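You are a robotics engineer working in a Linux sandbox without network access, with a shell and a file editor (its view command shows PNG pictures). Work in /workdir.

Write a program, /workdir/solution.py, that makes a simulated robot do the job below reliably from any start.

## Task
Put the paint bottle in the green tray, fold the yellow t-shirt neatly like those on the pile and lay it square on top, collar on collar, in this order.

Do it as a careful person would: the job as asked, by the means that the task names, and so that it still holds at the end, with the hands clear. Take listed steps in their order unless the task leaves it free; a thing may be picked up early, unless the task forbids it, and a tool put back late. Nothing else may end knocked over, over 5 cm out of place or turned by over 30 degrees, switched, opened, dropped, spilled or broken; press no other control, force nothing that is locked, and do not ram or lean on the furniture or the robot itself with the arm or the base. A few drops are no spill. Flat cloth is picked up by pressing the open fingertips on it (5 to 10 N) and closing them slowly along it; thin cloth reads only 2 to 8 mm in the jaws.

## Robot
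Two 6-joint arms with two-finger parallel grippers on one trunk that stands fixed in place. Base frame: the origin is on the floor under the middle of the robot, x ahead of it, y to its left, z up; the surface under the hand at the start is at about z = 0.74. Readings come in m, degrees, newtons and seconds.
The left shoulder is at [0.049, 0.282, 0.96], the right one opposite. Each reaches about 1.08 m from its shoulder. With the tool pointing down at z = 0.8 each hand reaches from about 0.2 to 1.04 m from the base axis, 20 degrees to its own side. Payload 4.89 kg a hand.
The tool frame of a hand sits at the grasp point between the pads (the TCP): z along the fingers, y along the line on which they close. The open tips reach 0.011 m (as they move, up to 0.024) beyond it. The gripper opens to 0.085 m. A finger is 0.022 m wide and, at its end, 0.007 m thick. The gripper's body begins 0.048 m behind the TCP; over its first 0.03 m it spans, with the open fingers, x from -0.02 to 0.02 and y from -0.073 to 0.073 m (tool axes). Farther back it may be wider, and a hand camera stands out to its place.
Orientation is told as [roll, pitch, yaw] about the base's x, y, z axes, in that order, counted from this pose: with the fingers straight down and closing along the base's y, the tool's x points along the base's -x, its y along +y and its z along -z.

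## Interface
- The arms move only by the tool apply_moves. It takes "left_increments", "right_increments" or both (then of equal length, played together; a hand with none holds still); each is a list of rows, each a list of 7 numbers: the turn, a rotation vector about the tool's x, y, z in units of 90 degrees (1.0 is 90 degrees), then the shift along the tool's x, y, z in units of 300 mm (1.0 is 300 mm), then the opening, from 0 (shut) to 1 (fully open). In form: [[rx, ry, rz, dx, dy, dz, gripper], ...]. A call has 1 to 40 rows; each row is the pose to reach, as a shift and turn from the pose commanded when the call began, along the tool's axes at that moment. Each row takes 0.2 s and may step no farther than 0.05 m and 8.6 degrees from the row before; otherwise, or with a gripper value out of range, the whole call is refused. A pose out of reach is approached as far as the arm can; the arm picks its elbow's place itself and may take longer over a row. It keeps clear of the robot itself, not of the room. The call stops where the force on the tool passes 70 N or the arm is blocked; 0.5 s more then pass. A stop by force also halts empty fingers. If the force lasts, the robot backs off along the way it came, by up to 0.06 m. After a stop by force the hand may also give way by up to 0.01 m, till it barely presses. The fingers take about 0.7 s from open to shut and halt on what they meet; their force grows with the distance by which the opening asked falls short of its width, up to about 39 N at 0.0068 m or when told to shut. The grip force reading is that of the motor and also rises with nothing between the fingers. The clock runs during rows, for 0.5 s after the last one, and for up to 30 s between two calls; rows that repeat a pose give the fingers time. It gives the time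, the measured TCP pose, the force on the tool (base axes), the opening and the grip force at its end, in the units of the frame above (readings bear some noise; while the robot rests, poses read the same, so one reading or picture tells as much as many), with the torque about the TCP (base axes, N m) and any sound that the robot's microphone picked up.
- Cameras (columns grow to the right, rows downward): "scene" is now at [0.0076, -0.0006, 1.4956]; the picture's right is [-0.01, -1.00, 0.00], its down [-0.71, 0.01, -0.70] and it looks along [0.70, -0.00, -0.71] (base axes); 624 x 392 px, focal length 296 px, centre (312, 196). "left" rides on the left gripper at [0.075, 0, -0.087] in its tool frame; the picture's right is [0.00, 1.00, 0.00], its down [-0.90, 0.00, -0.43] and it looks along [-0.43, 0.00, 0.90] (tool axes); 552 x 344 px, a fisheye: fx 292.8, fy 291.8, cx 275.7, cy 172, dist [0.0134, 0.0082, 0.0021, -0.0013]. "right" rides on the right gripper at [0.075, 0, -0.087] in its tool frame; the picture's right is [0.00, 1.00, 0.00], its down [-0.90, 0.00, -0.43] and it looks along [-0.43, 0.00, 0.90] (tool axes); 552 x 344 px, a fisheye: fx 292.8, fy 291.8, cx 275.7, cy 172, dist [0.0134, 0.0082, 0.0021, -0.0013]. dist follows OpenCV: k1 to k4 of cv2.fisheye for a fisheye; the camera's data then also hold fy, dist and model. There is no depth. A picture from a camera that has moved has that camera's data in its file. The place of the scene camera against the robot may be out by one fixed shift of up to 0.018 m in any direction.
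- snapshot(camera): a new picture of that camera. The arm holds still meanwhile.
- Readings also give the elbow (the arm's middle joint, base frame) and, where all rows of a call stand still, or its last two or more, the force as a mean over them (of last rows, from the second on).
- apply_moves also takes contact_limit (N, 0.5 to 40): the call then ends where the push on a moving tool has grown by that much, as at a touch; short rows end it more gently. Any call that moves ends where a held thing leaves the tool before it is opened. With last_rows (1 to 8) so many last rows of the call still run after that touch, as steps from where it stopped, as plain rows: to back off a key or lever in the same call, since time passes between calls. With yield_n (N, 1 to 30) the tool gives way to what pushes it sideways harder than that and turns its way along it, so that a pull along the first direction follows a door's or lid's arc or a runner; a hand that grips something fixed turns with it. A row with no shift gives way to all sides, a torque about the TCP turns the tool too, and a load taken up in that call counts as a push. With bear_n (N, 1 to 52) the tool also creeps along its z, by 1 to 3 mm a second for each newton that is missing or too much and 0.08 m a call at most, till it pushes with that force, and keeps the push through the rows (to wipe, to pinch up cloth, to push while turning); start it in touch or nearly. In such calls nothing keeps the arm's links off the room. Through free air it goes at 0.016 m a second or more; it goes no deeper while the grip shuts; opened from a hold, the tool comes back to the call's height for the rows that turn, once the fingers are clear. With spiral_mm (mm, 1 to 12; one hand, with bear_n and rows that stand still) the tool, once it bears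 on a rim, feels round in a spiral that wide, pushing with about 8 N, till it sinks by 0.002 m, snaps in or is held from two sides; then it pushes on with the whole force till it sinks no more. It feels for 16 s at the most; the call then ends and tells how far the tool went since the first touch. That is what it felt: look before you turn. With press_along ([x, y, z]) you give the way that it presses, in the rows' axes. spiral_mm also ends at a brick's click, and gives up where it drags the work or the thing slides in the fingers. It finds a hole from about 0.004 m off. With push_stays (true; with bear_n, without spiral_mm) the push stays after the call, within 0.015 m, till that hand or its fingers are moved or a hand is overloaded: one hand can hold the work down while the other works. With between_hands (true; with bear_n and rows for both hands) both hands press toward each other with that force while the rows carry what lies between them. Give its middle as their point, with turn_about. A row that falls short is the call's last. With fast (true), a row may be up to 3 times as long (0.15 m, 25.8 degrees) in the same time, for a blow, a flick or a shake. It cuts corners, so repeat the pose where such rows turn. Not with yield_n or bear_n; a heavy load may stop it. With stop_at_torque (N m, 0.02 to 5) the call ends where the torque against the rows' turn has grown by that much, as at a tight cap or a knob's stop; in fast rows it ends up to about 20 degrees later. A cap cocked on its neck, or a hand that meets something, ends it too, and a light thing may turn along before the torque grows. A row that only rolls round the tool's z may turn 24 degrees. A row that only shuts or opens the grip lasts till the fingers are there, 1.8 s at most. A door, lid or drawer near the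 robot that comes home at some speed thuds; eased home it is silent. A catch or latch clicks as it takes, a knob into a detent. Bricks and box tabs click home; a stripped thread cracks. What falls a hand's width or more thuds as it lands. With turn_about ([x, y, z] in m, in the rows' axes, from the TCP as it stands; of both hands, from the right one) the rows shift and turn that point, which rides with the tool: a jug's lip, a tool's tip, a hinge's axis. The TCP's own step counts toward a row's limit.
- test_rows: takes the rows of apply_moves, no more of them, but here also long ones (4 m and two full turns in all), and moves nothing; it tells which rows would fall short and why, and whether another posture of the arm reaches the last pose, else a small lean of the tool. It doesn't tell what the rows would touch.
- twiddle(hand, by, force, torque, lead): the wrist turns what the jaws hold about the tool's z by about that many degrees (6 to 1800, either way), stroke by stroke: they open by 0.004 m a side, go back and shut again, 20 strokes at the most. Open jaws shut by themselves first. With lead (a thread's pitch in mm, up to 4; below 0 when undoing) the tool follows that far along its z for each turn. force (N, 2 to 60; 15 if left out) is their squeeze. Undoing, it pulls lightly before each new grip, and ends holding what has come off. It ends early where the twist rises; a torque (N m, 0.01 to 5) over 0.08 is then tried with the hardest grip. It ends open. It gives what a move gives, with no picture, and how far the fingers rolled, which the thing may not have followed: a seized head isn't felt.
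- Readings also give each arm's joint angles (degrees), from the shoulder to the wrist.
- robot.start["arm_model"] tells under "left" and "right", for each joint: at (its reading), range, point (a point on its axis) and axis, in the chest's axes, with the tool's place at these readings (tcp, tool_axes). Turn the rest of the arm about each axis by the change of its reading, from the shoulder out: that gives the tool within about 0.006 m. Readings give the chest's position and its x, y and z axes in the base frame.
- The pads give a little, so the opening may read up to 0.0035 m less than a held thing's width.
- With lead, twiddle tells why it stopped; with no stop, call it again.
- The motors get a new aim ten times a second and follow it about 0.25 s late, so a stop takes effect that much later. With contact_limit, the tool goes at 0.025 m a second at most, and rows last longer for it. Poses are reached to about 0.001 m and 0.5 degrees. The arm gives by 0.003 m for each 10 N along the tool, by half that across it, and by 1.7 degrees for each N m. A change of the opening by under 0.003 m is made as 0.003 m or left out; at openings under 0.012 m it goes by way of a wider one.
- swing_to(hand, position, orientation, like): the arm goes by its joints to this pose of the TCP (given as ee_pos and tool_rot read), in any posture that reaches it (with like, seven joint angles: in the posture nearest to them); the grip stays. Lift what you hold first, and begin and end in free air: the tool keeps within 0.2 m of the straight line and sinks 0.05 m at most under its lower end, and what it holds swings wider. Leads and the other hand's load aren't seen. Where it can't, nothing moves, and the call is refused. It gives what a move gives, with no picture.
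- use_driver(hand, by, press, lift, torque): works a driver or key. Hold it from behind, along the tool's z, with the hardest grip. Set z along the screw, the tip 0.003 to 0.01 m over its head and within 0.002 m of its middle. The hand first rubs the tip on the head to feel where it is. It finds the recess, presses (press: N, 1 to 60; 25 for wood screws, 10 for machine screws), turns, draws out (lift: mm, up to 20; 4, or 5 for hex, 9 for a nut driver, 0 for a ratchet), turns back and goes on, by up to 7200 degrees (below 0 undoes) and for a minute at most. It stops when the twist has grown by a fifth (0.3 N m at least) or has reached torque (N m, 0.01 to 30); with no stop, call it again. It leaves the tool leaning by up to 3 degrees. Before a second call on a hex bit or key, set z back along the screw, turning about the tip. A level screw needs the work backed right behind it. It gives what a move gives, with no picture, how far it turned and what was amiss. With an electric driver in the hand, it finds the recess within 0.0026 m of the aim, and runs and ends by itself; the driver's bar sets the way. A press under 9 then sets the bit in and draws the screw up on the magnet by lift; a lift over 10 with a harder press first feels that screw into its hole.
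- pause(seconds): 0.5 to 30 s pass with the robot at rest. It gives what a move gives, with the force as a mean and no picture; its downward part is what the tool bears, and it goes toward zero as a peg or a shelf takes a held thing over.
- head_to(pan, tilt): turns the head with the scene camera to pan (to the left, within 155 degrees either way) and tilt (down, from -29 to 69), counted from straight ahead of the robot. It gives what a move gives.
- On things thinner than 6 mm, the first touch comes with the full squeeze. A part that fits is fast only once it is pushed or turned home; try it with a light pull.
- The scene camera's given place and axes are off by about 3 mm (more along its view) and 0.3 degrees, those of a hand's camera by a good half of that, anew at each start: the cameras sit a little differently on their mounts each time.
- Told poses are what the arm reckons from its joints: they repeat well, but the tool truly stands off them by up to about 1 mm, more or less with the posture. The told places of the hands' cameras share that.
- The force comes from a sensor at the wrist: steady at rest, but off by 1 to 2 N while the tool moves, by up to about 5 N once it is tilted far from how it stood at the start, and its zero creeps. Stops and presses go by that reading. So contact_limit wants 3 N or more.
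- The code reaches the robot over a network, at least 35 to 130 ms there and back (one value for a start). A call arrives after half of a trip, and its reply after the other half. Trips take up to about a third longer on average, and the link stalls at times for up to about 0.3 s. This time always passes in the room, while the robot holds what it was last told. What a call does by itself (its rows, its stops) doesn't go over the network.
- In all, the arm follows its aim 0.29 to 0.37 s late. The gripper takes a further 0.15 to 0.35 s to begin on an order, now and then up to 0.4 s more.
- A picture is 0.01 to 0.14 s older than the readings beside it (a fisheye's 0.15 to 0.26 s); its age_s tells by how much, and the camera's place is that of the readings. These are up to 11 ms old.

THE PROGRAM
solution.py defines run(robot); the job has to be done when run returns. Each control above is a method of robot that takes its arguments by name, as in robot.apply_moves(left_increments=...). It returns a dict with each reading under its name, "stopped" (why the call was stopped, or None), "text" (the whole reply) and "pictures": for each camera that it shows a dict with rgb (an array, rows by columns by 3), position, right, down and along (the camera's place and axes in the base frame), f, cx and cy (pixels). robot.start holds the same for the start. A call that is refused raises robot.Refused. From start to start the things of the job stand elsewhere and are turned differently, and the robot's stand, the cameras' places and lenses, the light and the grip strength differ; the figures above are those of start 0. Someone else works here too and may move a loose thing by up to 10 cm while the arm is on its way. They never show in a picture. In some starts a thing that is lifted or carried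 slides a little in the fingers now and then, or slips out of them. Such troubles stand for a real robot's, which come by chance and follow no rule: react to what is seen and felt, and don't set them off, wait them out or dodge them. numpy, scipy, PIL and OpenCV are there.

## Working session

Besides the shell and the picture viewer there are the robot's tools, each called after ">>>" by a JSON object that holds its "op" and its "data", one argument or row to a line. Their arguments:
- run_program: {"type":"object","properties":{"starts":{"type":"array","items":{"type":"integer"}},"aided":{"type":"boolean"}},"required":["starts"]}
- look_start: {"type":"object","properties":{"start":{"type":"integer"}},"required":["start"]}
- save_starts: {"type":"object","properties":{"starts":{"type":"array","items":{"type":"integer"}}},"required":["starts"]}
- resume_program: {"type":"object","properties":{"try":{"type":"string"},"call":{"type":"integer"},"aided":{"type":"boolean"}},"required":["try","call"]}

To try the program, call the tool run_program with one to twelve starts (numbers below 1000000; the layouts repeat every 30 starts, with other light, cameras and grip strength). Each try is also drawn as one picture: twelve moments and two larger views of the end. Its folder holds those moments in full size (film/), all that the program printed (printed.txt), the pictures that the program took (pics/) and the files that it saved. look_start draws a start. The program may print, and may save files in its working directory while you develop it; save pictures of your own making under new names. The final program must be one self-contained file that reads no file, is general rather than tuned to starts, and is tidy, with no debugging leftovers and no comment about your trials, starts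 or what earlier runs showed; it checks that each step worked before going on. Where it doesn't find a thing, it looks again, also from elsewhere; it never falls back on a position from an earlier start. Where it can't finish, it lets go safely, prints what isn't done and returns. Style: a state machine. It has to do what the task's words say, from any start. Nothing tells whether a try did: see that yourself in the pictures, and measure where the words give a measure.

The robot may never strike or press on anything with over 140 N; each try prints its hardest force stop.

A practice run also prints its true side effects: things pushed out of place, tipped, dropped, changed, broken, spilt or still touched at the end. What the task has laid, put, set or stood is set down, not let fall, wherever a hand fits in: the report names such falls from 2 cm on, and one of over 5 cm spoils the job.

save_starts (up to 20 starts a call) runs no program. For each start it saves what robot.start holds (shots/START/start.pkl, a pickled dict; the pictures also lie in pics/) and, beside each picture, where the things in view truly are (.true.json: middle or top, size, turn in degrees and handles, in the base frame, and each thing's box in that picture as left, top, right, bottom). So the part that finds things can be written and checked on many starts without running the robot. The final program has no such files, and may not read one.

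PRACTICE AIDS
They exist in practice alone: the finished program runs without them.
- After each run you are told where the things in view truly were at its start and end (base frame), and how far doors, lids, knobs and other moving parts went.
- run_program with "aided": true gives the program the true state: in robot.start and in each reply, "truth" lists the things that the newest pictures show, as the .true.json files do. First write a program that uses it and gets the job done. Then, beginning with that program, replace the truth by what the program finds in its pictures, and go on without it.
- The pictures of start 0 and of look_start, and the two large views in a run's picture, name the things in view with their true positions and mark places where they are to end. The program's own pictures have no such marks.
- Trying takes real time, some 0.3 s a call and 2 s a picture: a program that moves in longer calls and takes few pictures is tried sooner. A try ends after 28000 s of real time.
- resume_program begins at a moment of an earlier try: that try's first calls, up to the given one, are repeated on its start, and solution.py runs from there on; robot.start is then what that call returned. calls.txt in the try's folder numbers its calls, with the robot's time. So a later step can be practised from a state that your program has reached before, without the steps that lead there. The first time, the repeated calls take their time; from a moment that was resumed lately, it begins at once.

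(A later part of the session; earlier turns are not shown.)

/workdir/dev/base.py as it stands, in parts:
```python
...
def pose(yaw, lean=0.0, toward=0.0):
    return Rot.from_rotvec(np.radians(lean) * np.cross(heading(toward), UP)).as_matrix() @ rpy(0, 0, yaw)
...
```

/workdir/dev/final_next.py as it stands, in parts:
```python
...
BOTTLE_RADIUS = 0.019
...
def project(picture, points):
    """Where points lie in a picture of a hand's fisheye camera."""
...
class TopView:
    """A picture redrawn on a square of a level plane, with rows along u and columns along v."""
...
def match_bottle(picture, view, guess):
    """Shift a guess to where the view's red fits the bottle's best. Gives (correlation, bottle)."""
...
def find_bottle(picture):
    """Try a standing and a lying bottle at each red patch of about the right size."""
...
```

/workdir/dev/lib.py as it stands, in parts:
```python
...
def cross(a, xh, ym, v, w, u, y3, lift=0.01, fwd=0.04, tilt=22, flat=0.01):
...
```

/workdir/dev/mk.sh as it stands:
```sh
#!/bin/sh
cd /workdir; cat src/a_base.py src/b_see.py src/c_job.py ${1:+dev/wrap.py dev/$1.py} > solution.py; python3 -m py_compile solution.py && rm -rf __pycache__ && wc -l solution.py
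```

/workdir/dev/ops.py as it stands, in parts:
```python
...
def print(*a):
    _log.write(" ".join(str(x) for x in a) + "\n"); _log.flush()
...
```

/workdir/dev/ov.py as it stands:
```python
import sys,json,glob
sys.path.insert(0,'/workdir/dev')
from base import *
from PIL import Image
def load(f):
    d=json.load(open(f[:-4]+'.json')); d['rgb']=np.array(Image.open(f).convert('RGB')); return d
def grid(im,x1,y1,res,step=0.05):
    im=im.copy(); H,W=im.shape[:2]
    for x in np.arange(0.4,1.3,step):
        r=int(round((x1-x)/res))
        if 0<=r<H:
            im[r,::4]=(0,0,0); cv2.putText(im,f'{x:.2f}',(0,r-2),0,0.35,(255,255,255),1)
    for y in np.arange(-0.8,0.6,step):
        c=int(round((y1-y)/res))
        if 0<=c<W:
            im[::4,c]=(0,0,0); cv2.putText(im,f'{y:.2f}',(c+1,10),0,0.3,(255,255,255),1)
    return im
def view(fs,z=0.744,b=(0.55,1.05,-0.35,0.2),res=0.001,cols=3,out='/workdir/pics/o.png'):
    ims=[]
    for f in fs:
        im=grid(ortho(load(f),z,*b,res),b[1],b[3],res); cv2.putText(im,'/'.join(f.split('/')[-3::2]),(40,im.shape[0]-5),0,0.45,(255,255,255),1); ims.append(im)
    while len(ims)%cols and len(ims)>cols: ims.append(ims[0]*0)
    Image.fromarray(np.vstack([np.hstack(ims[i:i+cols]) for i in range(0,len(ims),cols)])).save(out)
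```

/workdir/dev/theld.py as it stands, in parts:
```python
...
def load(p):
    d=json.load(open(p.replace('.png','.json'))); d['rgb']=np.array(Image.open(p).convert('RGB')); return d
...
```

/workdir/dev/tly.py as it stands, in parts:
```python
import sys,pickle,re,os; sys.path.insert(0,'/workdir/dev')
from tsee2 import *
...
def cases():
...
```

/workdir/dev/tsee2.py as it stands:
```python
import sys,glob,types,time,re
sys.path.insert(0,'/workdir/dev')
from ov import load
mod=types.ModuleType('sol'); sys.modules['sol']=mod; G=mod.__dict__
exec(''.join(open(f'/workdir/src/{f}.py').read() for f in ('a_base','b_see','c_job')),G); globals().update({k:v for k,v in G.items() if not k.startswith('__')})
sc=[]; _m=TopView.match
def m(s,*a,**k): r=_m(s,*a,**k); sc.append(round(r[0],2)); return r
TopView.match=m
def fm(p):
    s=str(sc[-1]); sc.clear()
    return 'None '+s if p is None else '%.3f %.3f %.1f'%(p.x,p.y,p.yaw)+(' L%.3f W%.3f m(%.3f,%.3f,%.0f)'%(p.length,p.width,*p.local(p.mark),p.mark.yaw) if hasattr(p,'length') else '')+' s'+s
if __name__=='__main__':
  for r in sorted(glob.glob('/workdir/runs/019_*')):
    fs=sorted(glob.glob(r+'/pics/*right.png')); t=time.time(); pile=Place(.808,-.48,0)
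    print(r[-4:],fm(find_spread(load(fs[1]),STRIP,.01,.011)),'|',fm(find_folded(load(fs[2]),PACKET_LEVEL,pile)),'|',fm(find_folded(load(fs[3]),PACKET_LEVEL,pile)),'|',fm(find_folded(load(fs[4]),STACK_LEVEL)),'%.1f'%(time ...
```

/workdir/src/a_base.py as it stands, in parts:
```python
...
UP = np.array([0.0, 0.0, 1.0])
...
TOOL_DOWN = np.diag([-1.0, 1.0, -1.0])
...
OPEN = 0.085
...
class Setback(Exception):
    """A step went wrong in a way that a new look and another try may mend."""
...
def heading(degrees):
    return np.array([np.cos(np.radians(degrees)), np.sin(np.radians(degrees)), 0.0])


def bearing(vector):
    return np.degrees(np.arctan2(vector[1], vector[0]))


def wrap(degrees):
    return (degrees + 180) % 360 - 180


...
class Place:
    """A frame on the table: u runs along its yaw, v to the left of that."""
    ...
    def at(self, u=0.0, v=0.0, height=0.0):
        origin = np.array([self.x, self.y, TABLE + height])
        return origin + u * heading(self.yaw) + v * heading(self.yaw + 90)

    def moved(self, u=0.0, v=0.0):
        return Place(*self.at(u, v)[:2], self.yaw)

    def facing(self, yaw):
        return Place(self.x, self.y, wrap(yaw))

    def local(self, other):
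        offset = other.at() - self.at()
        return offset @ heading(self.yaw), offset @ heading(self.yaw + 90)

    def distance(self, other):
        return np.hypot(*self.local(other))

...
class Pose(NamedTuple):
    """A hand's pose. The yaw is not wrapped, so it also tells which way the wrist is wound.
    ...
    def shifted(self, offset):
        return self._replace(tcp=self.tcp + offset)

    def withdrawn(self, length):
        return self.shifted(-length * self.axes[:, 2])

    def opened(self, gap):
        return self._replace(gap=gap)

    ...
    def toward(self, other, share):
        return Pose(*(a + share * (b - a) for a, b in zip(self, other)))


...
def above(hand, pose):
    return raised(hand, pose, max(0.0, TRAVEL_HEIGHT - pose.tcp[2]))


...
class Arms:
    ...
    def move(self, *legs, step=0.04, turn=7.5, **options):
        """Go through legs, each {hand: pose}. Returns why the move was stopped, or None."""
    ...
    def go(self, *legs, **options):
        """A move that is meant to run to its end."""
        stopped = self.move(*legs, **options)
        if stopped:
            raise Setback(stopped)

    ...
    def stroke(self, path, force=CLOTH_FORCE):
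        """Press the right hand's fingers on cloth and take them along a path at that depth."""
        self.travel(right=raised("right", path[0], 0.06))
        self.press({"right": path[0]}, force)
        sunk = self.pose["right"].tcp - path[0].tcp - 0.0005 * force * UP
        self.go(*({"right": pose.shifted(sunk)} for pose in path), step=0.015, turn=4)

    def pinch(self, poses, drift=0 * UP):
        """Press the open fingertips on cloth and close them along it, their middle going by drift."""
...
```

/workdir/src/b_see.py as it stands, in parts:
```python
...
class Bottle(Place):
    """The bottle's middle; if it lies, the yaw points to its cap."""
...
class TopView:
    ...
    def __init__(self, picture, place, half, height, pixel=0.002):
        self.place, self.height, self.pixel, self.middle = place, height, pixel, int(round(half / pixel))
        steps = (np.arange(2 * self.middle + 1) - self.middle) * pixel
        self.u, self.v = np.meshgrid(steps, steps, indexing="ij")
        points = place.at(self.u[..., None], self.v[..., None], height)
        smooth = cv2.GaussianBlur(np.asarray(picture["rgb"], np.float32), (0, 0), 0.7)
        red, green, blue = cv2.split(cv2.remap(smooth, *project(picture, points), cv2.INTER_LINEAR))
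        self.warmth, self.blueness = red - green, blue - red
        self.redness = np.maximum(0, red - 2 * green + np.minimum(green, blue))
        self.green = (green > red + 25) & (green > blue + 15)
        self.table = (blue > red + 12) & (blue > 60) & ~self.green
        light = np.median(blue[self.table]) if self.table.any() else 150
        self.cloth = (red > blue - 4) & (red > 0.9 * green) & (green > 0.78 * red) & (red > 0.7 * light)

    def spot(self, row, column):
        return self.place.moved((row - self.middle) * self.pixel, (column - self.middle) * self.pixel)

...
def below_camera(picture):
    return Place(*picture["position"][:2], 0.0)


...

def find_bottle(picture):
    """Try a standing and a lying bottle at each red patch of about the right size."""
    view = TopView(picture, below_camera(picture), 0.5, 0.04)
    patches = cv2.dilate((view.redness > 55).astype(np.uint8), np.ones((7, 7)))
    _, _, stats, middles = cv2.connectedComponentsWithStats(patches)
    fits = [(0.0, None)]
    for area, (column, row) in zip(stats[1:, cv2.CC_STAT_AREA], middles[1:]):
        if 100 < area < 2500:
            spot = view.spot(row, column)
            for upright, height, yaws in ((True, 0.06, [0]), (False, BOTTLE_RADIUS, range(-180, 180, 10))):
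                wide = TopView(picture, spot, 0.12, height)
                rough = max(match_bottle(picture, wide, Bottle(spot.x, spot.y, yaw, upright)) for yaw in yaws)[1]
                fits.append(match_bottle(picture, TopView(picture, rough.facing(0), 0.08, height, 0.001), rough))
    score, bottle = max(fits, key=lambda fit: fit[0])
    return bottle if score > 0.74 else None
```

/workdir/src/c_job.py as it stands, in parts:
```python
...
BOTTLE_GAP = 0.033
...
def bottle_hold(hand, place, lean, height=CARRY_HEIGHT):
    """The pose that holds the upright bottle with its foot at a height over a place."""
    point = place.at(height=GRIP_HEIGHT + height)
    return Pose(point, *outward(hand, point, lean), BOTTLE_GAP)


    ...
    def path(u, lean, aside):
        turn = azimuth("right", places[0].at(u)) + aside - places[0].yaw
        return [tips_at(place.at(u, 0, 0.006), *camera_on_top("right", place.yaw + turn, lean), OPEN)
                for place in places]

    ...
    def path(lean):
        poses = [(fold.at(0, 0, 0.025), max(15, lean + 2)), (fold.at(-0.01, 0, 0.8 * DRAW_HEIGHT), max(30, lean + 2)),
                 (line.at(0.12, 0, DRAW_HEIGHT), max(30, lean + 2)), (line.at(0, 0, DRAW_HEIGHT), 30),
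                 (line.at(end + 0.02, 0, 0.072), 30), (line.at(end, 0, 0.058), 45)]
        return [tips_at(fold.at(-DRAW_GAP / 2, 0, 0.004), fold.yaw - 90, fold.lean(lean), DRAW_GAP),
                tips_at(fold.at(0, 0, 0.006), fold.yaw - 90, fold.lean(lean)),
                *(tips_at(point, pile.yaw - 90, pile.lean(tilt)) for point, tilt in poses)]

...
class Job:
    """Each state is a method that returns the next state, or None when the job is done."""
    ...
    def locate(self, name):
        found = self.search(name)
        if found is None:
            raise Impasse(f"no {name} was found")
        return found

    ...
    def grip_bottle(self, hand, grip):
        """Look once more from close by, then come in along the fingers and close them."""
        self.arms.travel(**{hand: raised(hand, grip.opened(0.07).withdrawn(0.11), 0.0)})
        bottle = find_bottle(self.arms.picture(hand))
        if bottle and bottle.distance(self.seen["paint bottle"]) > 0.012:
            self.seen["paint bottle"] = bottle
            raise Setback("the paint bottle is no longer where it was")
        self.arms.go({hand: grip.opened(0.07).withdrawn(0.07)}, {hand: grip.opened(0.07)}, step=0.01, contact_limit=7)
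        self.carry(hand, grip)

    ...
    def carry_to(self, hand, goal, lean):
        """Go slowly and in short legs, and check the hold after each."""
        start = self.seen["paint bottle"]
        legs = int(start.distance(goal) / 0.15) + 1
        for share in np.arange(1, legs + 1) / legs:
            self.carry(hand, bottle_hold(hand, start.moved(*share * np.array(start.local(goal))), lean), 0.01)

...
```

View /workdir/pics/o.png

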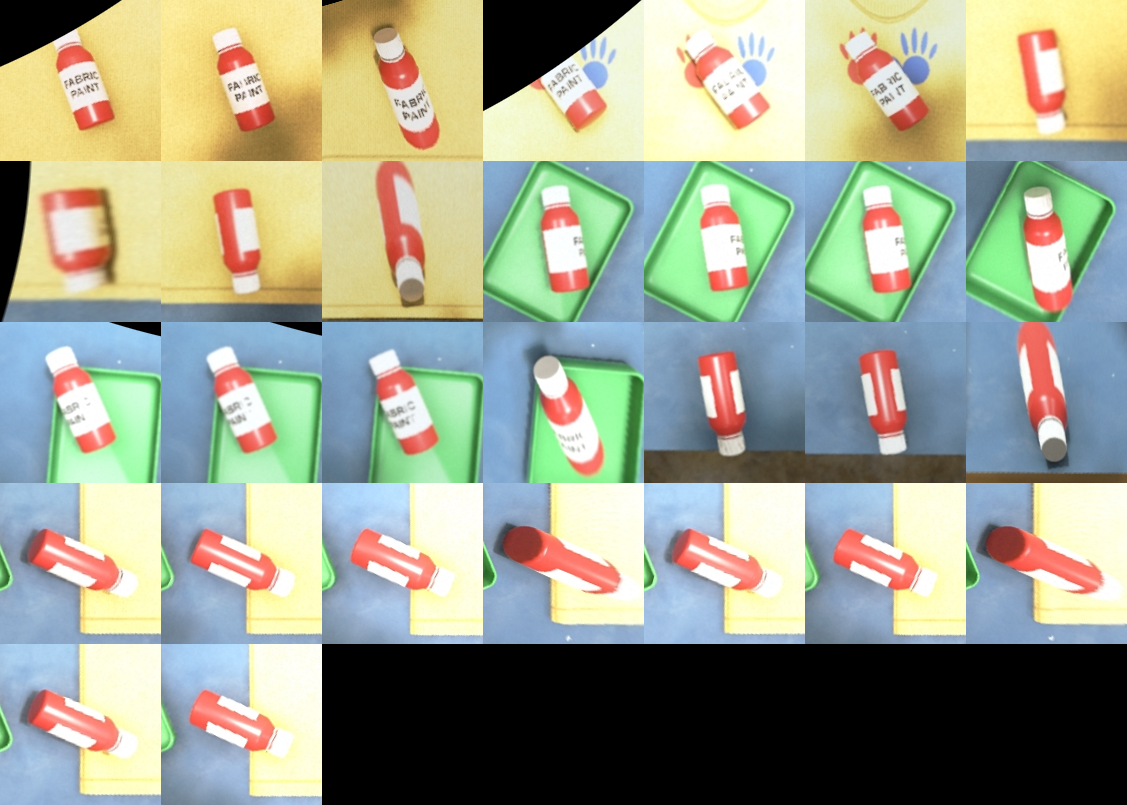

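```bash
cd /workdir && cat > dev/tly2.py <<'E'
import sys; sys.path.insert(0,'/workdir/dev')
from tly import *
for r,f,tr in cases():
    p=load(f); b=find_bottle(p); c=Place(*tr['centre'][:2],0)
    if not b: continue
    o=[]
    for turn in (0,180):
        g=replace(b,yaw=wrap(b.yaw+turn)); sc_,m_=match_bottle(p,TopView(p,b.facing(0),.08,BOTTLE_RADIUS,.001),g)
        pl=m_.moved(.041); v=TopView(p,pl,.005,.031,.001); pts=pl.at(v.u[...,None],v.v[...,None],.031)
        im=cv2.remap(p['rgb'],*project(p,pts),cv2.INTER_LINEAR).astype(float)
        o.append((round(1e3*m_.distance(c)),round(sc_,3),round(im.min(2).mean()/255,2)))
    o.sort(); print(r[4:],f[-13:-4],o,'dscore %.3f dpale %.2f'%(o[0][1]-o[1][1],o[0][2]-o[1][2]))
E
python3 dev/tly2.py
```

```text
start2701 041_right [(3, 0.826, np.float64(0.4)), (10, 0.397, np.float64(0.31))] dscore 0.429 dpale 0.09
start2701 044_right [(3, 0.833, np.float64(0.95)), (10, 0.392, np.float64(0.22))] dscore 0.441 dpale 0.73
start2701 /049_left [(2, 0.827, np.float64(0.86)), (12, 0.269, np.float64(0.32))] dscore 0.558 dpale 0.54
start2702 040_right [(3, 0.793, np.float64(1.0)), (12, 0.487, np.float64(0.74))] dscore 0.306 dpale 0.26
start2702 044_right [(4, 0.85, np.float64(0.91)), (12, 0.507, np.float64(0.24))] dscore 0.343 dpale 0.67
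start2703 047_right [(3, 0.795, np.float64(0.99)), (10, 0.468, np.float64(0.5))] dscore 0.327 dpale 0.49
start2703 051_right [(1, 0.844, np.float64(0.88)), (14, 0.394, np.float64(0.54))] dscore 0.450 dpale 0.34
start2703 055_right [(3, 0.797, np.float64(0.89)), (10, 0.485, np.float64(0.44))] dscore 0.312 dpale 0.45
start2703 059_right [(1, 0.813, np.float64(0.84)), (12, 0.412, np.float64(0.36))] dscore 0.401 dpale 0.48
start2705 /037_left [(4, 0.846, np.float64(0.98)), (7, 0.332, np.float64(0.48))] dscore 0.514 dpale 0.50
start2705 /040_left [(4, 0.837, np.float64(1.0)), (7, 0.331, np.float64(0.53))] dscore 0.506 dpale 0.47
start2705 /044_left [(5, 0.842, np.float64(1.0)), (8, 0.333, np.float64(0.5))] dscore 0.509 dpale 0.50
start2705 /049_left [(2, 0.871, np.float64(0.99)), (12, 0.279, np.float64(0.4))] dscore 0.592 dpale 0.59
start2708 /034_left [(2, 0.825, np.float64(1.0)), (12, 0.369, np.float64(0.64))] dscore 0.456 dpale 0.36
start2708 /037_left [(3, 0.842, np.float64(1.0)), (12, 0.389, np.float64(0.57))] dscore 0.453 dpale 0.43
start2708 /041_left [(2, 0.828, np.float64(0.96)), (12, 0.376, np.float64(0.55))] dscore 0.452 dpale 0.41
start2708 /046_left [(11, 0.74, np.float64(1.0)), (24, 0.442, np.float64(0.55))] dscore 0.298 dpale 0.45
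start3134 031_right [(1, 0.807, np.float64(0.78)), (11, 0.521, np.float64(0.46))] dscore 0.286 dpale 0.32
start3134 034_right [(1, 0.849, np.float64(0.91)), (10, 0.522, np.float64(0.45))] dscore 0.327 dpale 0.46
start3134 038_right [(3, 0.826, np.float64(0.97)), (13, 0.42, np.float64(0.4))] dscore 0.406 dpale 0.57
start3172 /191_left [(3, 0.794, np.float64(0.99)), (9, 0.475, np.float64(0.3))] dscore 0.319 dpale 0.69
start3172 /194_left [(2, 0.81, np.float64(1.0)), (11, 0.523, np.float64(0.44))] dscore 0.287 dpale 0.56
start3172 /198_left [(8, 0.53, np.float64(0.86)), (19, 0.795, np.float64(0.59))] dscore -0.265 dpale 0.27
start3172 /202_left [(6, 0.625, np.float64(0.2)), (8, 0.805, np.float64(0.98))] dscore -0.180 dpale -0.78
start3172 /209_left [(3, 0.804, np.float64(0.99)), (9, 0.434, np.float64(0.34))] dscore 0.370 dpale 0.65
start3172 /212_left [(8, 0.552, np.float64(0.84)), (19, 0.795, np.float64(0.53))] dscore -0.243 dpale 0.31
start3172 /216_left [(5, 0.618, np.float64(0.21)), (8, 0.797, np.float64(0.97))] dscore -0.179 dpale -0.76
start3172 /223_left [(3, 0.8, np.float64(0.99)), (10, 0.467, np.float64(0.31))] dscore 0.333 dpale 0.68
start3172 /226_left [(9, 0.52, np.float64(0.83)), (20, 0.796, np.float64(0.57))] dscore -0.276 dpale 0.26
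```

```bash
cd /workdir && grep -c "no longer" runs/0[23]*/printed.txt | grep -v ":0"; python3 - <<'E'
import re
s=open('src/b_see.py').read()
s=s.replace("""        self.warmth, self.blueness = red - green, blue - red
""","""        self.warmth, self.blueness = red - green, blue - red
        self.paleness = np.min([red, green, blue], axis=0) / 255
""")
old=s[s.index("def find_bottle(picture):"):]
new='''def fit_bottle(picture, spot, upright):
    """The best fit near a spot. A lying bottle's red is much alike both ways round, so its cap counts too."""
    def merit(fit):
        cap = TopView(picture, fit[1].moved(0.041), 0.005, 0.031, 0.001)
        return fit[0] + 0.3 * cap.paleness.mean()

    height, yaws, turns = (0.06, [0], [0]) if upright else (BOTTLE_RADIUS, range(-180, 180, 10), [0, 180])
    wide = TopView(picture, spot, 0.12, height)
    rough = max(match_bottle(picture, wide, Bottle(spot.x, spot.y, yaw, upright)) for yaw in yaws)[1]
    close = TopView(picture, rough.facing(0), 0.1, height, 0.001)
    return max((match_bottle(picture, close, replace(rough, yaw=wrap(rough.yaw + turn))) for turn in turns), key=merit)


def find_bottle(picture):
    """Try a standing and a lying bottle at each red patch of about the right size."""
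    view = TopView(picture, below_camera(picture), 0.5, 0.04)
    patches = cv2.dilate((view.redness > 55).astype(np.uint8), np.ones((7, 7)))
    _, _, stats, middles = cv2.connectedComponentsWithStats(patches)
    fits = [fit_bottle(picture, view.spot(row, column), upright)
            for area, (column, row) in zip(stats[1:, cv2.CC_STAT_AREA], middles[1:]) if 100 < area < 2500
            for upright in (True, False)]
    score, bottle = max(fits, key=lambda fit: fit[0], default=(0.0, None))
    return bottle if score > 0.74 else None
'''
s=s.replace(old,new); open('src/b_see.py','w').write(s)
s=open('src/c_job.py').read()
s=s.replace("""        if bottle and bottle.distance(self.seen["paint bottle"]) > 0.012:""","""        if bottle and bottle.distance(self.seen["paint bottle"]) > (0.012 if bottle.upright else 0.018):""")
open('src/c_job.py','w').write(s)
E
python3 dev/tly.py | cut -c1-60
```

```text
runs/032_start3120/printed.txt:1
runs/032_start3121/printed.txt:1
runs/032_start3122/printed.txt:1
runs/032_start3123/printed.txt:1
runs/032_start3124/printed.txt:1
runs/032_start3125/printed.txt:1
runs/032_start3126/printed.txt:1
runs/032_start3127/printed.txt:1
runs/032_start3128/printed.txt:1
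runs/032_start3129/printed.txt:1
runs/032_start3130/printed.txt:1
runs/032_start3131/printed.txt:1
runs/034_start3172/printed.txt:22
start2701 041_right h0.30 d 3 yaw 20 (20) up 0  | 0.825 d3 |
start2701 044_right h0.30 d 4 yaw 20 (20) up 0  | 0.834 d3 |
start2701 /049_left h0.18 d 2 yaw 20 (20) up 0  | 0.827 d2 |
start2702 037_right h0.30 None 
start2702 040_right h0.37 d 3 yaw 40 (36) up 0  | 0.794 d3 |
start2702 044_right h0.30 d 4 yaw 40 (36) up 0  | 0.850 d4 |
start2703 047_right h0.37 d 3 yaw -170 (9) up 0  | 0.796 d2 
start2703 051_right h0.37 d 1 yaw -170 (9) up 0  | 0.845 d1 
start2703 055_right h0.30 d 3 yaw -170 (9) up 0  | 0.798 d3 
start2703 059_right h0.15 d 1 yaw -170 (9) up 0  | 0.812 d1 
start2705 /037_left h0.30 d 4 yaw 10 (3) up 0  | 0.845 d4 | 
start2705 /040_left h0.30 d 4 yaw 10 (3) up 0  | 0.836 d4 | 
start2705 /044_left h0.30 d 4 yaw 10 (3) up 0  | 0.842 d4 | 
start2705 /049_left h0.20 d 2 yaw 10 (3) up 0  | 0.871 d1 | 
start2708 /034_left h0.30 d 2 yaw 20 (20) up 0  | 0.825 d2 |
start2708 /037_left h0.30 d 3 yaw 20 (20) up 0  | 0.842 d2 |
start2708 /041_left h0.30 d 2 yaw 20 (20) up 0  | 0.827 d1 |
start2708 /046_left h0.18 d 11 yaw 20 (20) up 0  | 0.740 d11
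start3134 031_right h0.30 d 1 yaw -170 (10) up 0  | 0.807 d0
start3134 034_right h0.30 d 1 yaw -170 (10) up 0  | 0.849 d1
start3134 038_right h0.15 d 3 yaw -170 (10) up 0  | 0.827 d2
start3172 /191_left h0.30 d 3 yaw -110 (66) up 0  | 0.795 d3
start3172 /194_left h0.30 d 2 yaw -110 (66) up 0  | 0.810 d2
start3172 /198_left h0.30 d 4 yaw -110 (66) up 0  | 0.783 d2
start3172 /202_left h0.15 d 8 yaw -110 (66) up 0  | 0.805 d8
start3172 /209_left h0.30 d 3 yaw -110 (66) up 0  | 0.804 d3
start3172 /212_left h0.30 d 4 yaw -110 (66) up 0  | 0.790 d3
start3172 /216_left h0.15 d 8 yaw -110 (66) up 0  | 0.797 d8
start3172 /223_left h0.30 d 3 yaw -110 (66) up 0  | 0.799 d3
start3172 /226_left h0.30 d 3 yaw -110 (66) up 0  | 0.783 d3
```

```bash
cd /workdir && nproc && cat > dev/treg.py <<'E'
import sys,types,glob; sys.path.insert(0,'/workdir/dev')
from ov import load
from multiprocessing import Pool
import cv2; cv2.setNumThreads(1)
def mk(n,src):
    m=types.ModuleType(n); sys.modules[n]=m; exec(src,m.__dict__); return m
old=mk('o',open('/workdir/dev/final_031.py').read()); new=mk('n',''.join(open(f'/workdir/src/{f}.py').read() for f in ('a_base','b_see','c_job')))
def one(f):
    p=load(f); a,b=old.find_bottle(p),new.find_bottle(p)
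    if (a is None)!=(b is None) or (a and (a.upright!=b.upright or a.distance(b)>.002)) or (b and not b.upright): return f,a,b
    return bool(a)
fs=[f for f in sorted(glob.glob('/workdir/runs/03[01]*/pics/*t.png')) if '/000_' not in f]
with Pool(4) as P: r=P.map(one,fs,8)
print(len(fs),sum(x is True for x in r),sum(x is False for x in r))
for x in r:
    if isinstance(x,tuple): print(x)
E
time python3 dev/treg.py
```

```text
2
529 253 276
real	1m7.675s
user	2m7.642s
sys	0m6.250s
```

```bash
cd /workdir; sed -n 77,84p runs/034_start3172/log.txt | cut -c1-220; awk '$2>365 && $2<396' runs/034_start3172/calls.txt; sh dev/mk.sh; python3 dev/fake2.py 0 5 22 | tail -5
```

```text
  mv 369.8 move_bottle>grip_bottle None | r [0.7153, 0.2621, 0.7893] [-0.2, 44.7, -127.1] F[1.2, 1.1, 2.5] g0.0692 
  mv 371.9 move_bottle>grip_bottle>carry None | r [0.7152, 0.2621, 0.7895] [-0.2, 44.8, -127.1] F[0.9, 0.7, 2.7] g0.0374 
  mv 373.0 move_bottle>carry None | r [0.7152, 0.2622, 0.8443] [-0.2, 44.7, -127.1] F[2.0, 1.4, 0.1] g0.0374 
  mv 373.8 move_bottle>carry None | r [0.7152, 0.2623, 0.8442] [-0.2, 44.7, -127.1] F[1.8, 1.3, 0.4] g0.0374 
  mv 376.3 move_bottle>carry_over_tray>carry_to>carry stopped in row 11 (right hand): the held thing left the tool; the commanded pose is now the measured one | r [0.7122, 0.166, 0.845] [0.1, 45.0, -131.9] F[2.3, 1.5, 1.
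  mv 378.4 let_go None | l [0.5491, 0.5002, 1.0003] [0.2, 0.2, 60.4] F[0.7, -0.6, 0.2] g0.0851 | r [0.7123, 0.166, 0.8451] [0.2, 45.0, -131.8] F[2.3, 1.7, 1.8] g0.0603 
  mv 379.6 let_go None | l [0.5492, 0.5001, 1.0002] [0.2, 0.2, 60.4] F[1.0, -0.1, 0.1] g0.0851 | r [0.7124, 0.1659, 0.9299] [0.2, 44.9, -131.9] F[2.0, 1.0, 2.0] g0.0603 
SEE 388.5 (677 s) 17 tray x=0.7173 y=0.2594 yaw=21.9336 TRUE [{'centre': [0.719, 0.261, 0.75], 'yaw': -68.0, 'tilt': 0, 'size': [0.11, 0.15, 0.02]}] 
149 369.8 s apply_moves
150 371.9 s apply_moves
151 373.0 s apply_moves
152 373.8 s apply_moves
153 376.3 s apply_moves
154 378.4 s apply_moves
155 379.6 s apply_moves
156 387.5 s apply_moves
157 388.5 s pause
158 388.6 s snapshot
159 390.8 s apply_moves
160 391.8 s pause
161 391.9 s snapshot
162 393.6 s apply_moves
163 394.7 s pause
164 394.7 s snapshot
968 solution.py
0 t=346 calls=89 B r45 | shift -0.000 lean 8 | (0.225, 0.225) | slide() 26 | draw 8 | Done.
5 t=337 calls=89 B r45 | shift -0.040 lean 24 | (0.195, 0.21) | slide() 32 | slide() 34 | draw 22 | Done.
22 t=342 calls=88 B r45 | shift -0.000 lean 8 | (0.225, 0.225) | slide() 26 | draw 8 | Done.
```

>>> {"op": "resume_program", "data": {
  "try": "034_start3172",
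  "call": 155,
  "aided": false
}}

```text
start 3172: the program ran to its end; ended at 657 s after 107 calls; force stops 0; side effects: none; picture: runs/035_start3172/film.png
truly, at the start (base frame, m): paint bottle middle [0.701, -0.248, 0.79], turned -67.0 degrees; green tray inside top [0.719, 0.261, 0.744], turned -68.0 degrees; yellow t-shirt middle [0.799, -0.025, 0.742], its own corners (two of the hem, then the upper outer ends) [[0.617, 0.11, 0.742], [0.616, -0.16, 0.745], [0.886, -0.235, 0.743], [0.887, 0.184, 0.743]], the middle of its top edge [0.96, -0.025, 0.742], 100% lying open; green tray middle [0.719, 0.261, 0.75], turned -68.0 degrees; folded yellow t-shirt middle [0.767, -0.439, 0.77], turned -73.0 degrees; folded yellow t-shirt middle [0.763, -0.431, 0.75], turned -76.0 degrees
truly, at the end (base frame, m): paint bottle middle [0.726, 0.273, 0.794], turned 140.0 degrees; green tray inside top [0.719, 0.261, 0.744], turned -68.0 degrees; yellow t-shirt middle [0.757, -0.437, 0.792], its own corners (two of the hem, then the upper outer ends) [[0.827, -0.375, 0.789], [0.842, -0.442, 0.79], [0.776, -0.391, 0.795], [0.8, -0.429, 0.793]], the middle of its top edge [0.835, -0.412, 0.786], 28% lying open; folded yellow t-shirt middle [0.767, -0.439, 0.77], turned -73.0 degrees; folded yellow t-shirt middle [0.763, -0.431, 0.75], turned -76.0 degrees; paint pot strip middle [0.76, 0.7, 0.748], turned -12.0 degrees; green tray middle [0.719, 0.261, 0.75], turned -68.0 degrees
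Trying again: stopped in row 4 (right hand): the held thing left the tool; the commanded pose is now the measured one
Done.
```

View /workdir/runs/035_start3172/film.png

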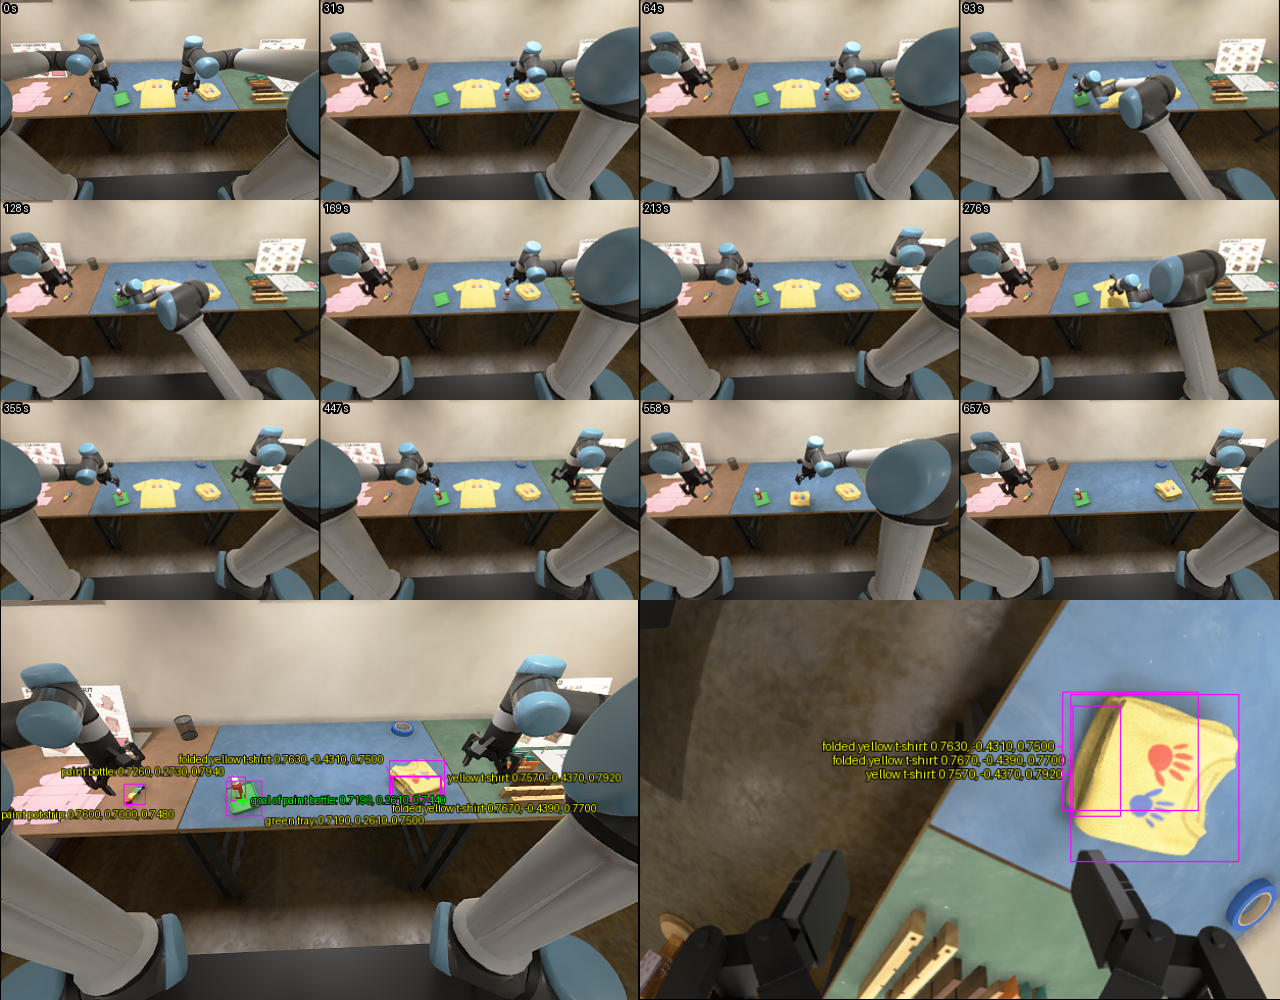

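```bash
cd /workdir; cat dev/calls.py; cat dev/fin.py; cat runs/035_start3172/calls.txt | tail -115 | awk '{printf "%s:%s:%s ", $1,$2,substr($4,1,2)}'
```

```text
import sys
for s in sys.argv[1:]:
    prev=0;out=[]
    for l in open(f'/workdir/runs/{s}/calls.txt'):
        n,t,_,name=l.split()[:4]; t=float(t)
        if name=='apply_moves': out.append(f"{n}:{t-prev:.1f}")
        elif name=='snapshot': out.append('|')
        prev=t
    print(s,' '.join(out))
"""fin.py NNN col... : sheet from an unaided run's own pictures. col = strip, pk0, pk, pile, st0, st (last). prints measures"""
import sys,glob,re,os
sys.path.insert(0,'/workdir/dev')
from tsee2 import *
from PIL import Image
def shots(r):
    fs=[f for f in sorted(glob.glob(r+'/pics/*.png')) if not os.path.basename(f).startswith('000')]
    gaps=[]; n=0
    for l in open(r+'/calls.txt'):
        if 'snapshot' in l: gaps.append(n); n=0
        elif 'apply_moves' in l: n+=1
    assert len(gaps)==len(fs),(r,len(gaps),len(fs))
    return fs,gaps
def pick(r):
    fs,gaps=shots(r); out={}
    # the draw: a long run of moves that follows two plain looks
    ds=[i for i in range(3,len(fs)) if gaps[i]>=7 and gaps[i-1]<=2 and gaps[i-2]<=2 and gaps[i-3]>=5]
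    d=ds[-1]; out.update(st0=fs[d],pk=fs[d-1],pile=fs[d-2]); e=d
    while e+1<len(fs) and gaps[e+1]>=3: e+=1
    out['st']=fs[e]; out['st1']=fs[max(d,e-1)]; out['n']=e-d
    big=[i for i in range(d) if gaps[i]>=7 and i+1<d]
    k=[i for i in big if i-1 in big][-1]; out['pk0']=fs[k]; out['strip']=fs[k-1]
    return out
def draw(pic,p,lev,label,half=.12,px=.0009,L=.089):
    n=266; px=2*half/n; t=half-np.arange(n)*px; U,V=np.meshgrid(t,t,indexing='ij')
    im=cv2.remap(np.ascontiguousarray(pic['rgb']),*project(pic,p.at(U[...,None],V[...,None],lev)),cv2.INTER_CUBIC)
    im=(255*(im/255.)**1.6).astype(np.uint8)
    for e,c in ((0,(255,0,255)),(.025,(0,255,255))):
        a,b=L+e,.0815+e; cv2.rectangle(im,(int((half-b)/px),int((half-a)/px)),(int((half+b)/px),int((half+a)/px)),c,1)
    cv2.putText(im,label,(3,n-4),0,.45,(255,255,255),1); return im
f=lambda a:'('+','.join('%d'%round(x) for x in a)+')'
def one(a):
    r,cols=a; n=r.split('start')[-1]
    try: P=pick(r)
    except Exception as e: return n+' no draw '+repr(e),[np.zeros((266,266,3),np.uint8)]*len(cols)
    pics={k:load(v) for k,v in P.items() if k!='n'}
    cam=lambda k:below_camera(pics[k])
    pile=find_folded(pics['pile'],PILE_LEVEL); pk=find_folded(pics['pk'],PACKET_LEVEL)
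    # tell the two apart: the packet is the farther one
    if pile is None or pk is None or pile.distance(pk)<.1:
        a=pile or pk; b=find_folded(pics['pk'],PACKET_LEVEL,a)
        if b.x>a.x: pk=b; pile=find_folded(pics['pile'],PILE_LEVEL,pk)
        else: pile=find_folded(pics['pile'],PILE_LEVEL,a); pk=find_folded(pics['pk'],PACKET_LEVEL,pile)
    elif pile.x>pk.x: pile,pk=find_folded(pics['pile'],PILE_LEVEL,pile),find_folded(pics['pk'],PACKET_LEVEL,pk)
    pk0=find_folded(pics['pk0'],PACKET_LEVEL,pile)
    s=f"{n} L{int(n)%30} pk0{f([pk0.length*1e3,pk0.width*1e3])} berth{f([*np.multiply(pile.local(pk),1e3),wrap(pk.yaw-pile.yaw)])}{f([pk.length*1e3,pk.width*1e3])} strokes {P['n']}"
    for k in ('st0','st'):
        st=find_folded(pics[k],STACK_LEVEL); u,v=TopView(pics[k],pile,.14,STACK_LEVEL,.001).cloth_border()
        s+=f" | {k}"
        if st: s+=f" {f([st.length*1e3,st.width*1e3])} mk{f([*np.multiply(pile.local(st.mark),1e3),wrap(st.mark.yaw-pile.yaw)])}"
        s+=f" over[fold,collar,R,L]{f([-u.min()*1e3-89,u.max()*1e3-89,-v.min()*1e3-81.5,v.max()*1e3-81.5])}"
    T=[]
    for c in cols:
        if c=='strip': T.append(draw(pics[c],find_spread(pics[c],STRIP,.01,.011),.01,n+' '+c,half=.2,L=.178))
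        else: T.append(draw(pics[c],dict(pk0=pk0,pk=pk).get(c,pile),dict(pk0=.012,pk=.012,pile=.033).get(c,.048),n+' '+c))
    return s,T
if __name__=='__main__':
    from multiprocessing import Pool
    runs=sorted(sum((glob.glob(f'/workdir/runs/{k}_*') for k in sys.argv[1].split(',')),[]),key=lambda p:int(p.split('start')[-1])); cols=sys.argv[2:] or ['st']
    with Pool(4) as p: R=p.map(one,[(r,cols) for r in runs])
    for s,_ in R: print(s)
    rows=[]
    for i in range(0,len(R),6):
        for c in range(len(cols)):
            row=[T[c] for _,T in R[i:i+6]]; rows.append(np.hstack(row+[row[0]*0]*(6-len(row))))
    Image.fromarray(np.vstack(rows)).save('/workdir/pics/o.png')
148:364.6:sn 149:369.8:ap 150:371.9:ap 151:373.0:ap 152:373.8:ap 153:376.3:ap 154:378.4:ap 155:379.6:ap 156:382.7:ap 157:383.7:pa 158:383.8:sn 159:388.1:ap 160:389.1:pa 161:389.2:sn 162:397.4:ap 163:398.4:pa 164:398.4:sn 165:400.9:ap 166:402.0:pa 167:402.0:sn 168:410.8:ap 169:411.8:pa 170:411.8:sn 171:417.0:ap 172:419.1:ap 173:420.3:ap 174:427.1:ap 175:428.0:ap 176:429.0:pa 177:429.1:sn 178:433.1:ap 179:436.6:ap 180:438.9:ap 181:447.3:ap 182:448.4:pa 183:448.4:sn 184:450.2:ap 185:451.3:pa 186:451.3:sn 187:458.7:ap 188:459.7:pa 189:459.8:sn 190:468.7:ap 191:470.2:ap 192:471.4:ap 193:479.3:ap 194:487.0:ap 195:489.2:ap 196:497.9:ap 197:498.7:ap 198:499.8:pa 199:499.8:sn 200:509.5:ap 201:514.6:ap 202:517.0:ap 203:518.3:ap 204:527.8:ap 205:531.6:ap 206:533.9:ap 207:543.2:ap 208:548.4:ap 209:549.5:pa 210:549.5:sn 211:553.1:ap 212:554.1:pa 213:554.1:sn 214:557.7:ap 215:558.8:pa 216:558.8:sn 217:561.4:ap 218:562.6:ap 219:563.9:ap 220:568.5:ap 221:571.8:ap 222:572.8:pa 223:572.9:sn 224:575.2:ap 225:576.5:ap 226:577.8:ap 227:581.4:ap 228:582.6:ap 229:584.0:ap 230:585.1:ap 231:587.1:ap 232:588.2:pa 233:588.2:sn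 234:591.0:ap 235:592.0:pa 236:592.1:sn 237:595.0:ap 238:596.1:pa 239:596.1:sn 240:601.1:ap 241:602.4:ap 242:603.6:ap 243:605.9:ap 244:611.6:ap 245:613.9:ap 246:618.8:ap 247:619.8:pa 248:619.8:sn 249:627.0:ap 250:628.3:ap 251:629.5:ap 252:631.8:ap 253:639.0:ap 254:640.1:pa 255:640.1:sn 256:648.4:ap 257:649.4:pa 258:649.5:sn 259:651.4:ap 260:652.4:pa 261:652.5:sn 262:657.1:ap 
```

```bash
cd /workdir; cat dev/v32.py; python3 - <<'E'
s=open('src/a_base.py').read()
s=s.replace('''        """Press the right hand's fingers on cloth and take them along a path at that depth."""''','''        """Press the right hand's fingers on cloth, take them along a path at that depth and lift them."""''')
s=s.replace('''        self.go(*({"right": pose.shifted(sunk)} for pose in path), step=0.015, turn=4)
''','''        self.go(*({"right": pose.shifted(sunk)} for pose in path), step=0.015, turn=4)
        self.move({"right": above("right", self.pose["right"])})
''')
open('src/a_base.py','w').write(s)
E
```

```text
def variant(n):
    k = n % 12
    off = lambda j: (0.03, 0.06, 0.1)[j % 3] * heading(90 * (j // 3 % 4) + 20)
    slip = (0, 1, 2, 2.5, 3, 4)[k % 6]
    log("variant", "bottle", off(k)[:2].round(3), "tray", off(k + 4)[:2].round(3), "slip", slip)
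    ob, of, done = Job.bottle_in_tray, Job.follow, set()
    def bit(s):
        r = ob(s)
        if not r:
            b, t = s.seen["paint bottle"], s.seen["tray"]
            if "b" not in done:
                done.add("b"); s.seen["paint bottle"] = replace(b, x=b.x + off(k)[0], y=b.y + off(k)[1])
            elif "t" not in done:
                done.add("t"); s.seen["tray"] = replace(t, x=t.x + off(k + 4)[0], y=t.y + off(k + 4)[1])
        return r
    def follow(s, paths, step):
        if list(paths) == ["right"] and "s" not in done:
            done.add("s"); p = paths["right"]; j = int(slip)
            part = p[:j + 1] + ([p[j].toward(p[j + 1], slip - j)] if slip > j else [])
            of(s, {"right": part}, step)
            s.arms.move(*[{"right": part[-1].opened(0.03)}] * 4)
            raise Setback("staged slip")
        of(s, paths, step)
    Job.bottle_in_tray, Job.follow = bit, follow
```

```bash
cd /workdir && cat > dev/v36.py <<'E'


def variant(n):
    k = n % 12
    of, cot, done = Job.follow, Job.carry_over_tray, set()
    if k < 4:
        slip = (2, 2.5, 3, 4)[k]
        def follow(s, paths, step):
            if list(paths) == ["right"] and "s" not in done:
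                done.add("s"); p = paths["right"]; j = int(slip)
                part = p[:j + 1] + ([p[j].toward(p[j + 1], slip - j)] if slip > j else [])
                of(s, {"right": part}, step)
                s.arms.move(*[{"right": part[-1].opened(0.03)}] * 4)
                raise Setback("staged slip")
            of(s, paths, step)
        Job.follow = follow
        return
    share, arg = {4: (.2, 90), 5: (.4, 270), 6: (.6, 45), 7: (.7, 315), 8: (.5, 135), 9: (.3, 225), 10: (.1, 0), 11: (.65, 90)}[k]
    def carry_over_tray(s, hand, lean):
        if done: return cot(s, hand, lean)
        done.add(1); b, t = s.seen["paint bottle"], s.seen["tray"]; p = b.moved(*share * np.array(b.local(t)))
        p = p.facing(arg).moved(-0.02); s.carry_to(hand, p, lean); h = bottle_hold(hand, p, lean)
        R = Rotation.from_rotvec(np.radians(32) * np.cross(UP, heading(arg))).as_matrix() @ h.axes; f = R[:, 2]
        ln = np.degrees(np.arccos(-f[2])) * heading(bearing(f)); lv = Rotation.from_rotvec(np.radians(np.cross(UP, ln))).as_matrix() @ R @ TOOL_DOWN
        q = Pose(h.tcp, h.yaw + wrap(bearing(lv[:, 0]) - h.yaw), ln, BOTTLE_GAP); s.arms.move({hand: q}); q = q.shifted(-0.04 * UP); s.arms.move({hand: q})
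        s.arms.move({hand: q.opened(OPEN)}, {hand: q.opened(OPEN).withdrawn(0.1)})
        s.seen["paint bottle"] = Place(*s.arms.pose[hand].tcp[:2], 0.0)
        raise Setback("staged topple")
    Job.carry_over_tray = carry_over_tray
    def fold_sides(s): s.locate("flat t-shirt"); s.not_done.clear()
    Job.fold_sides = fold_sides
E
sh dev/mk.sh v36
```

```text
1048 solution.py
```

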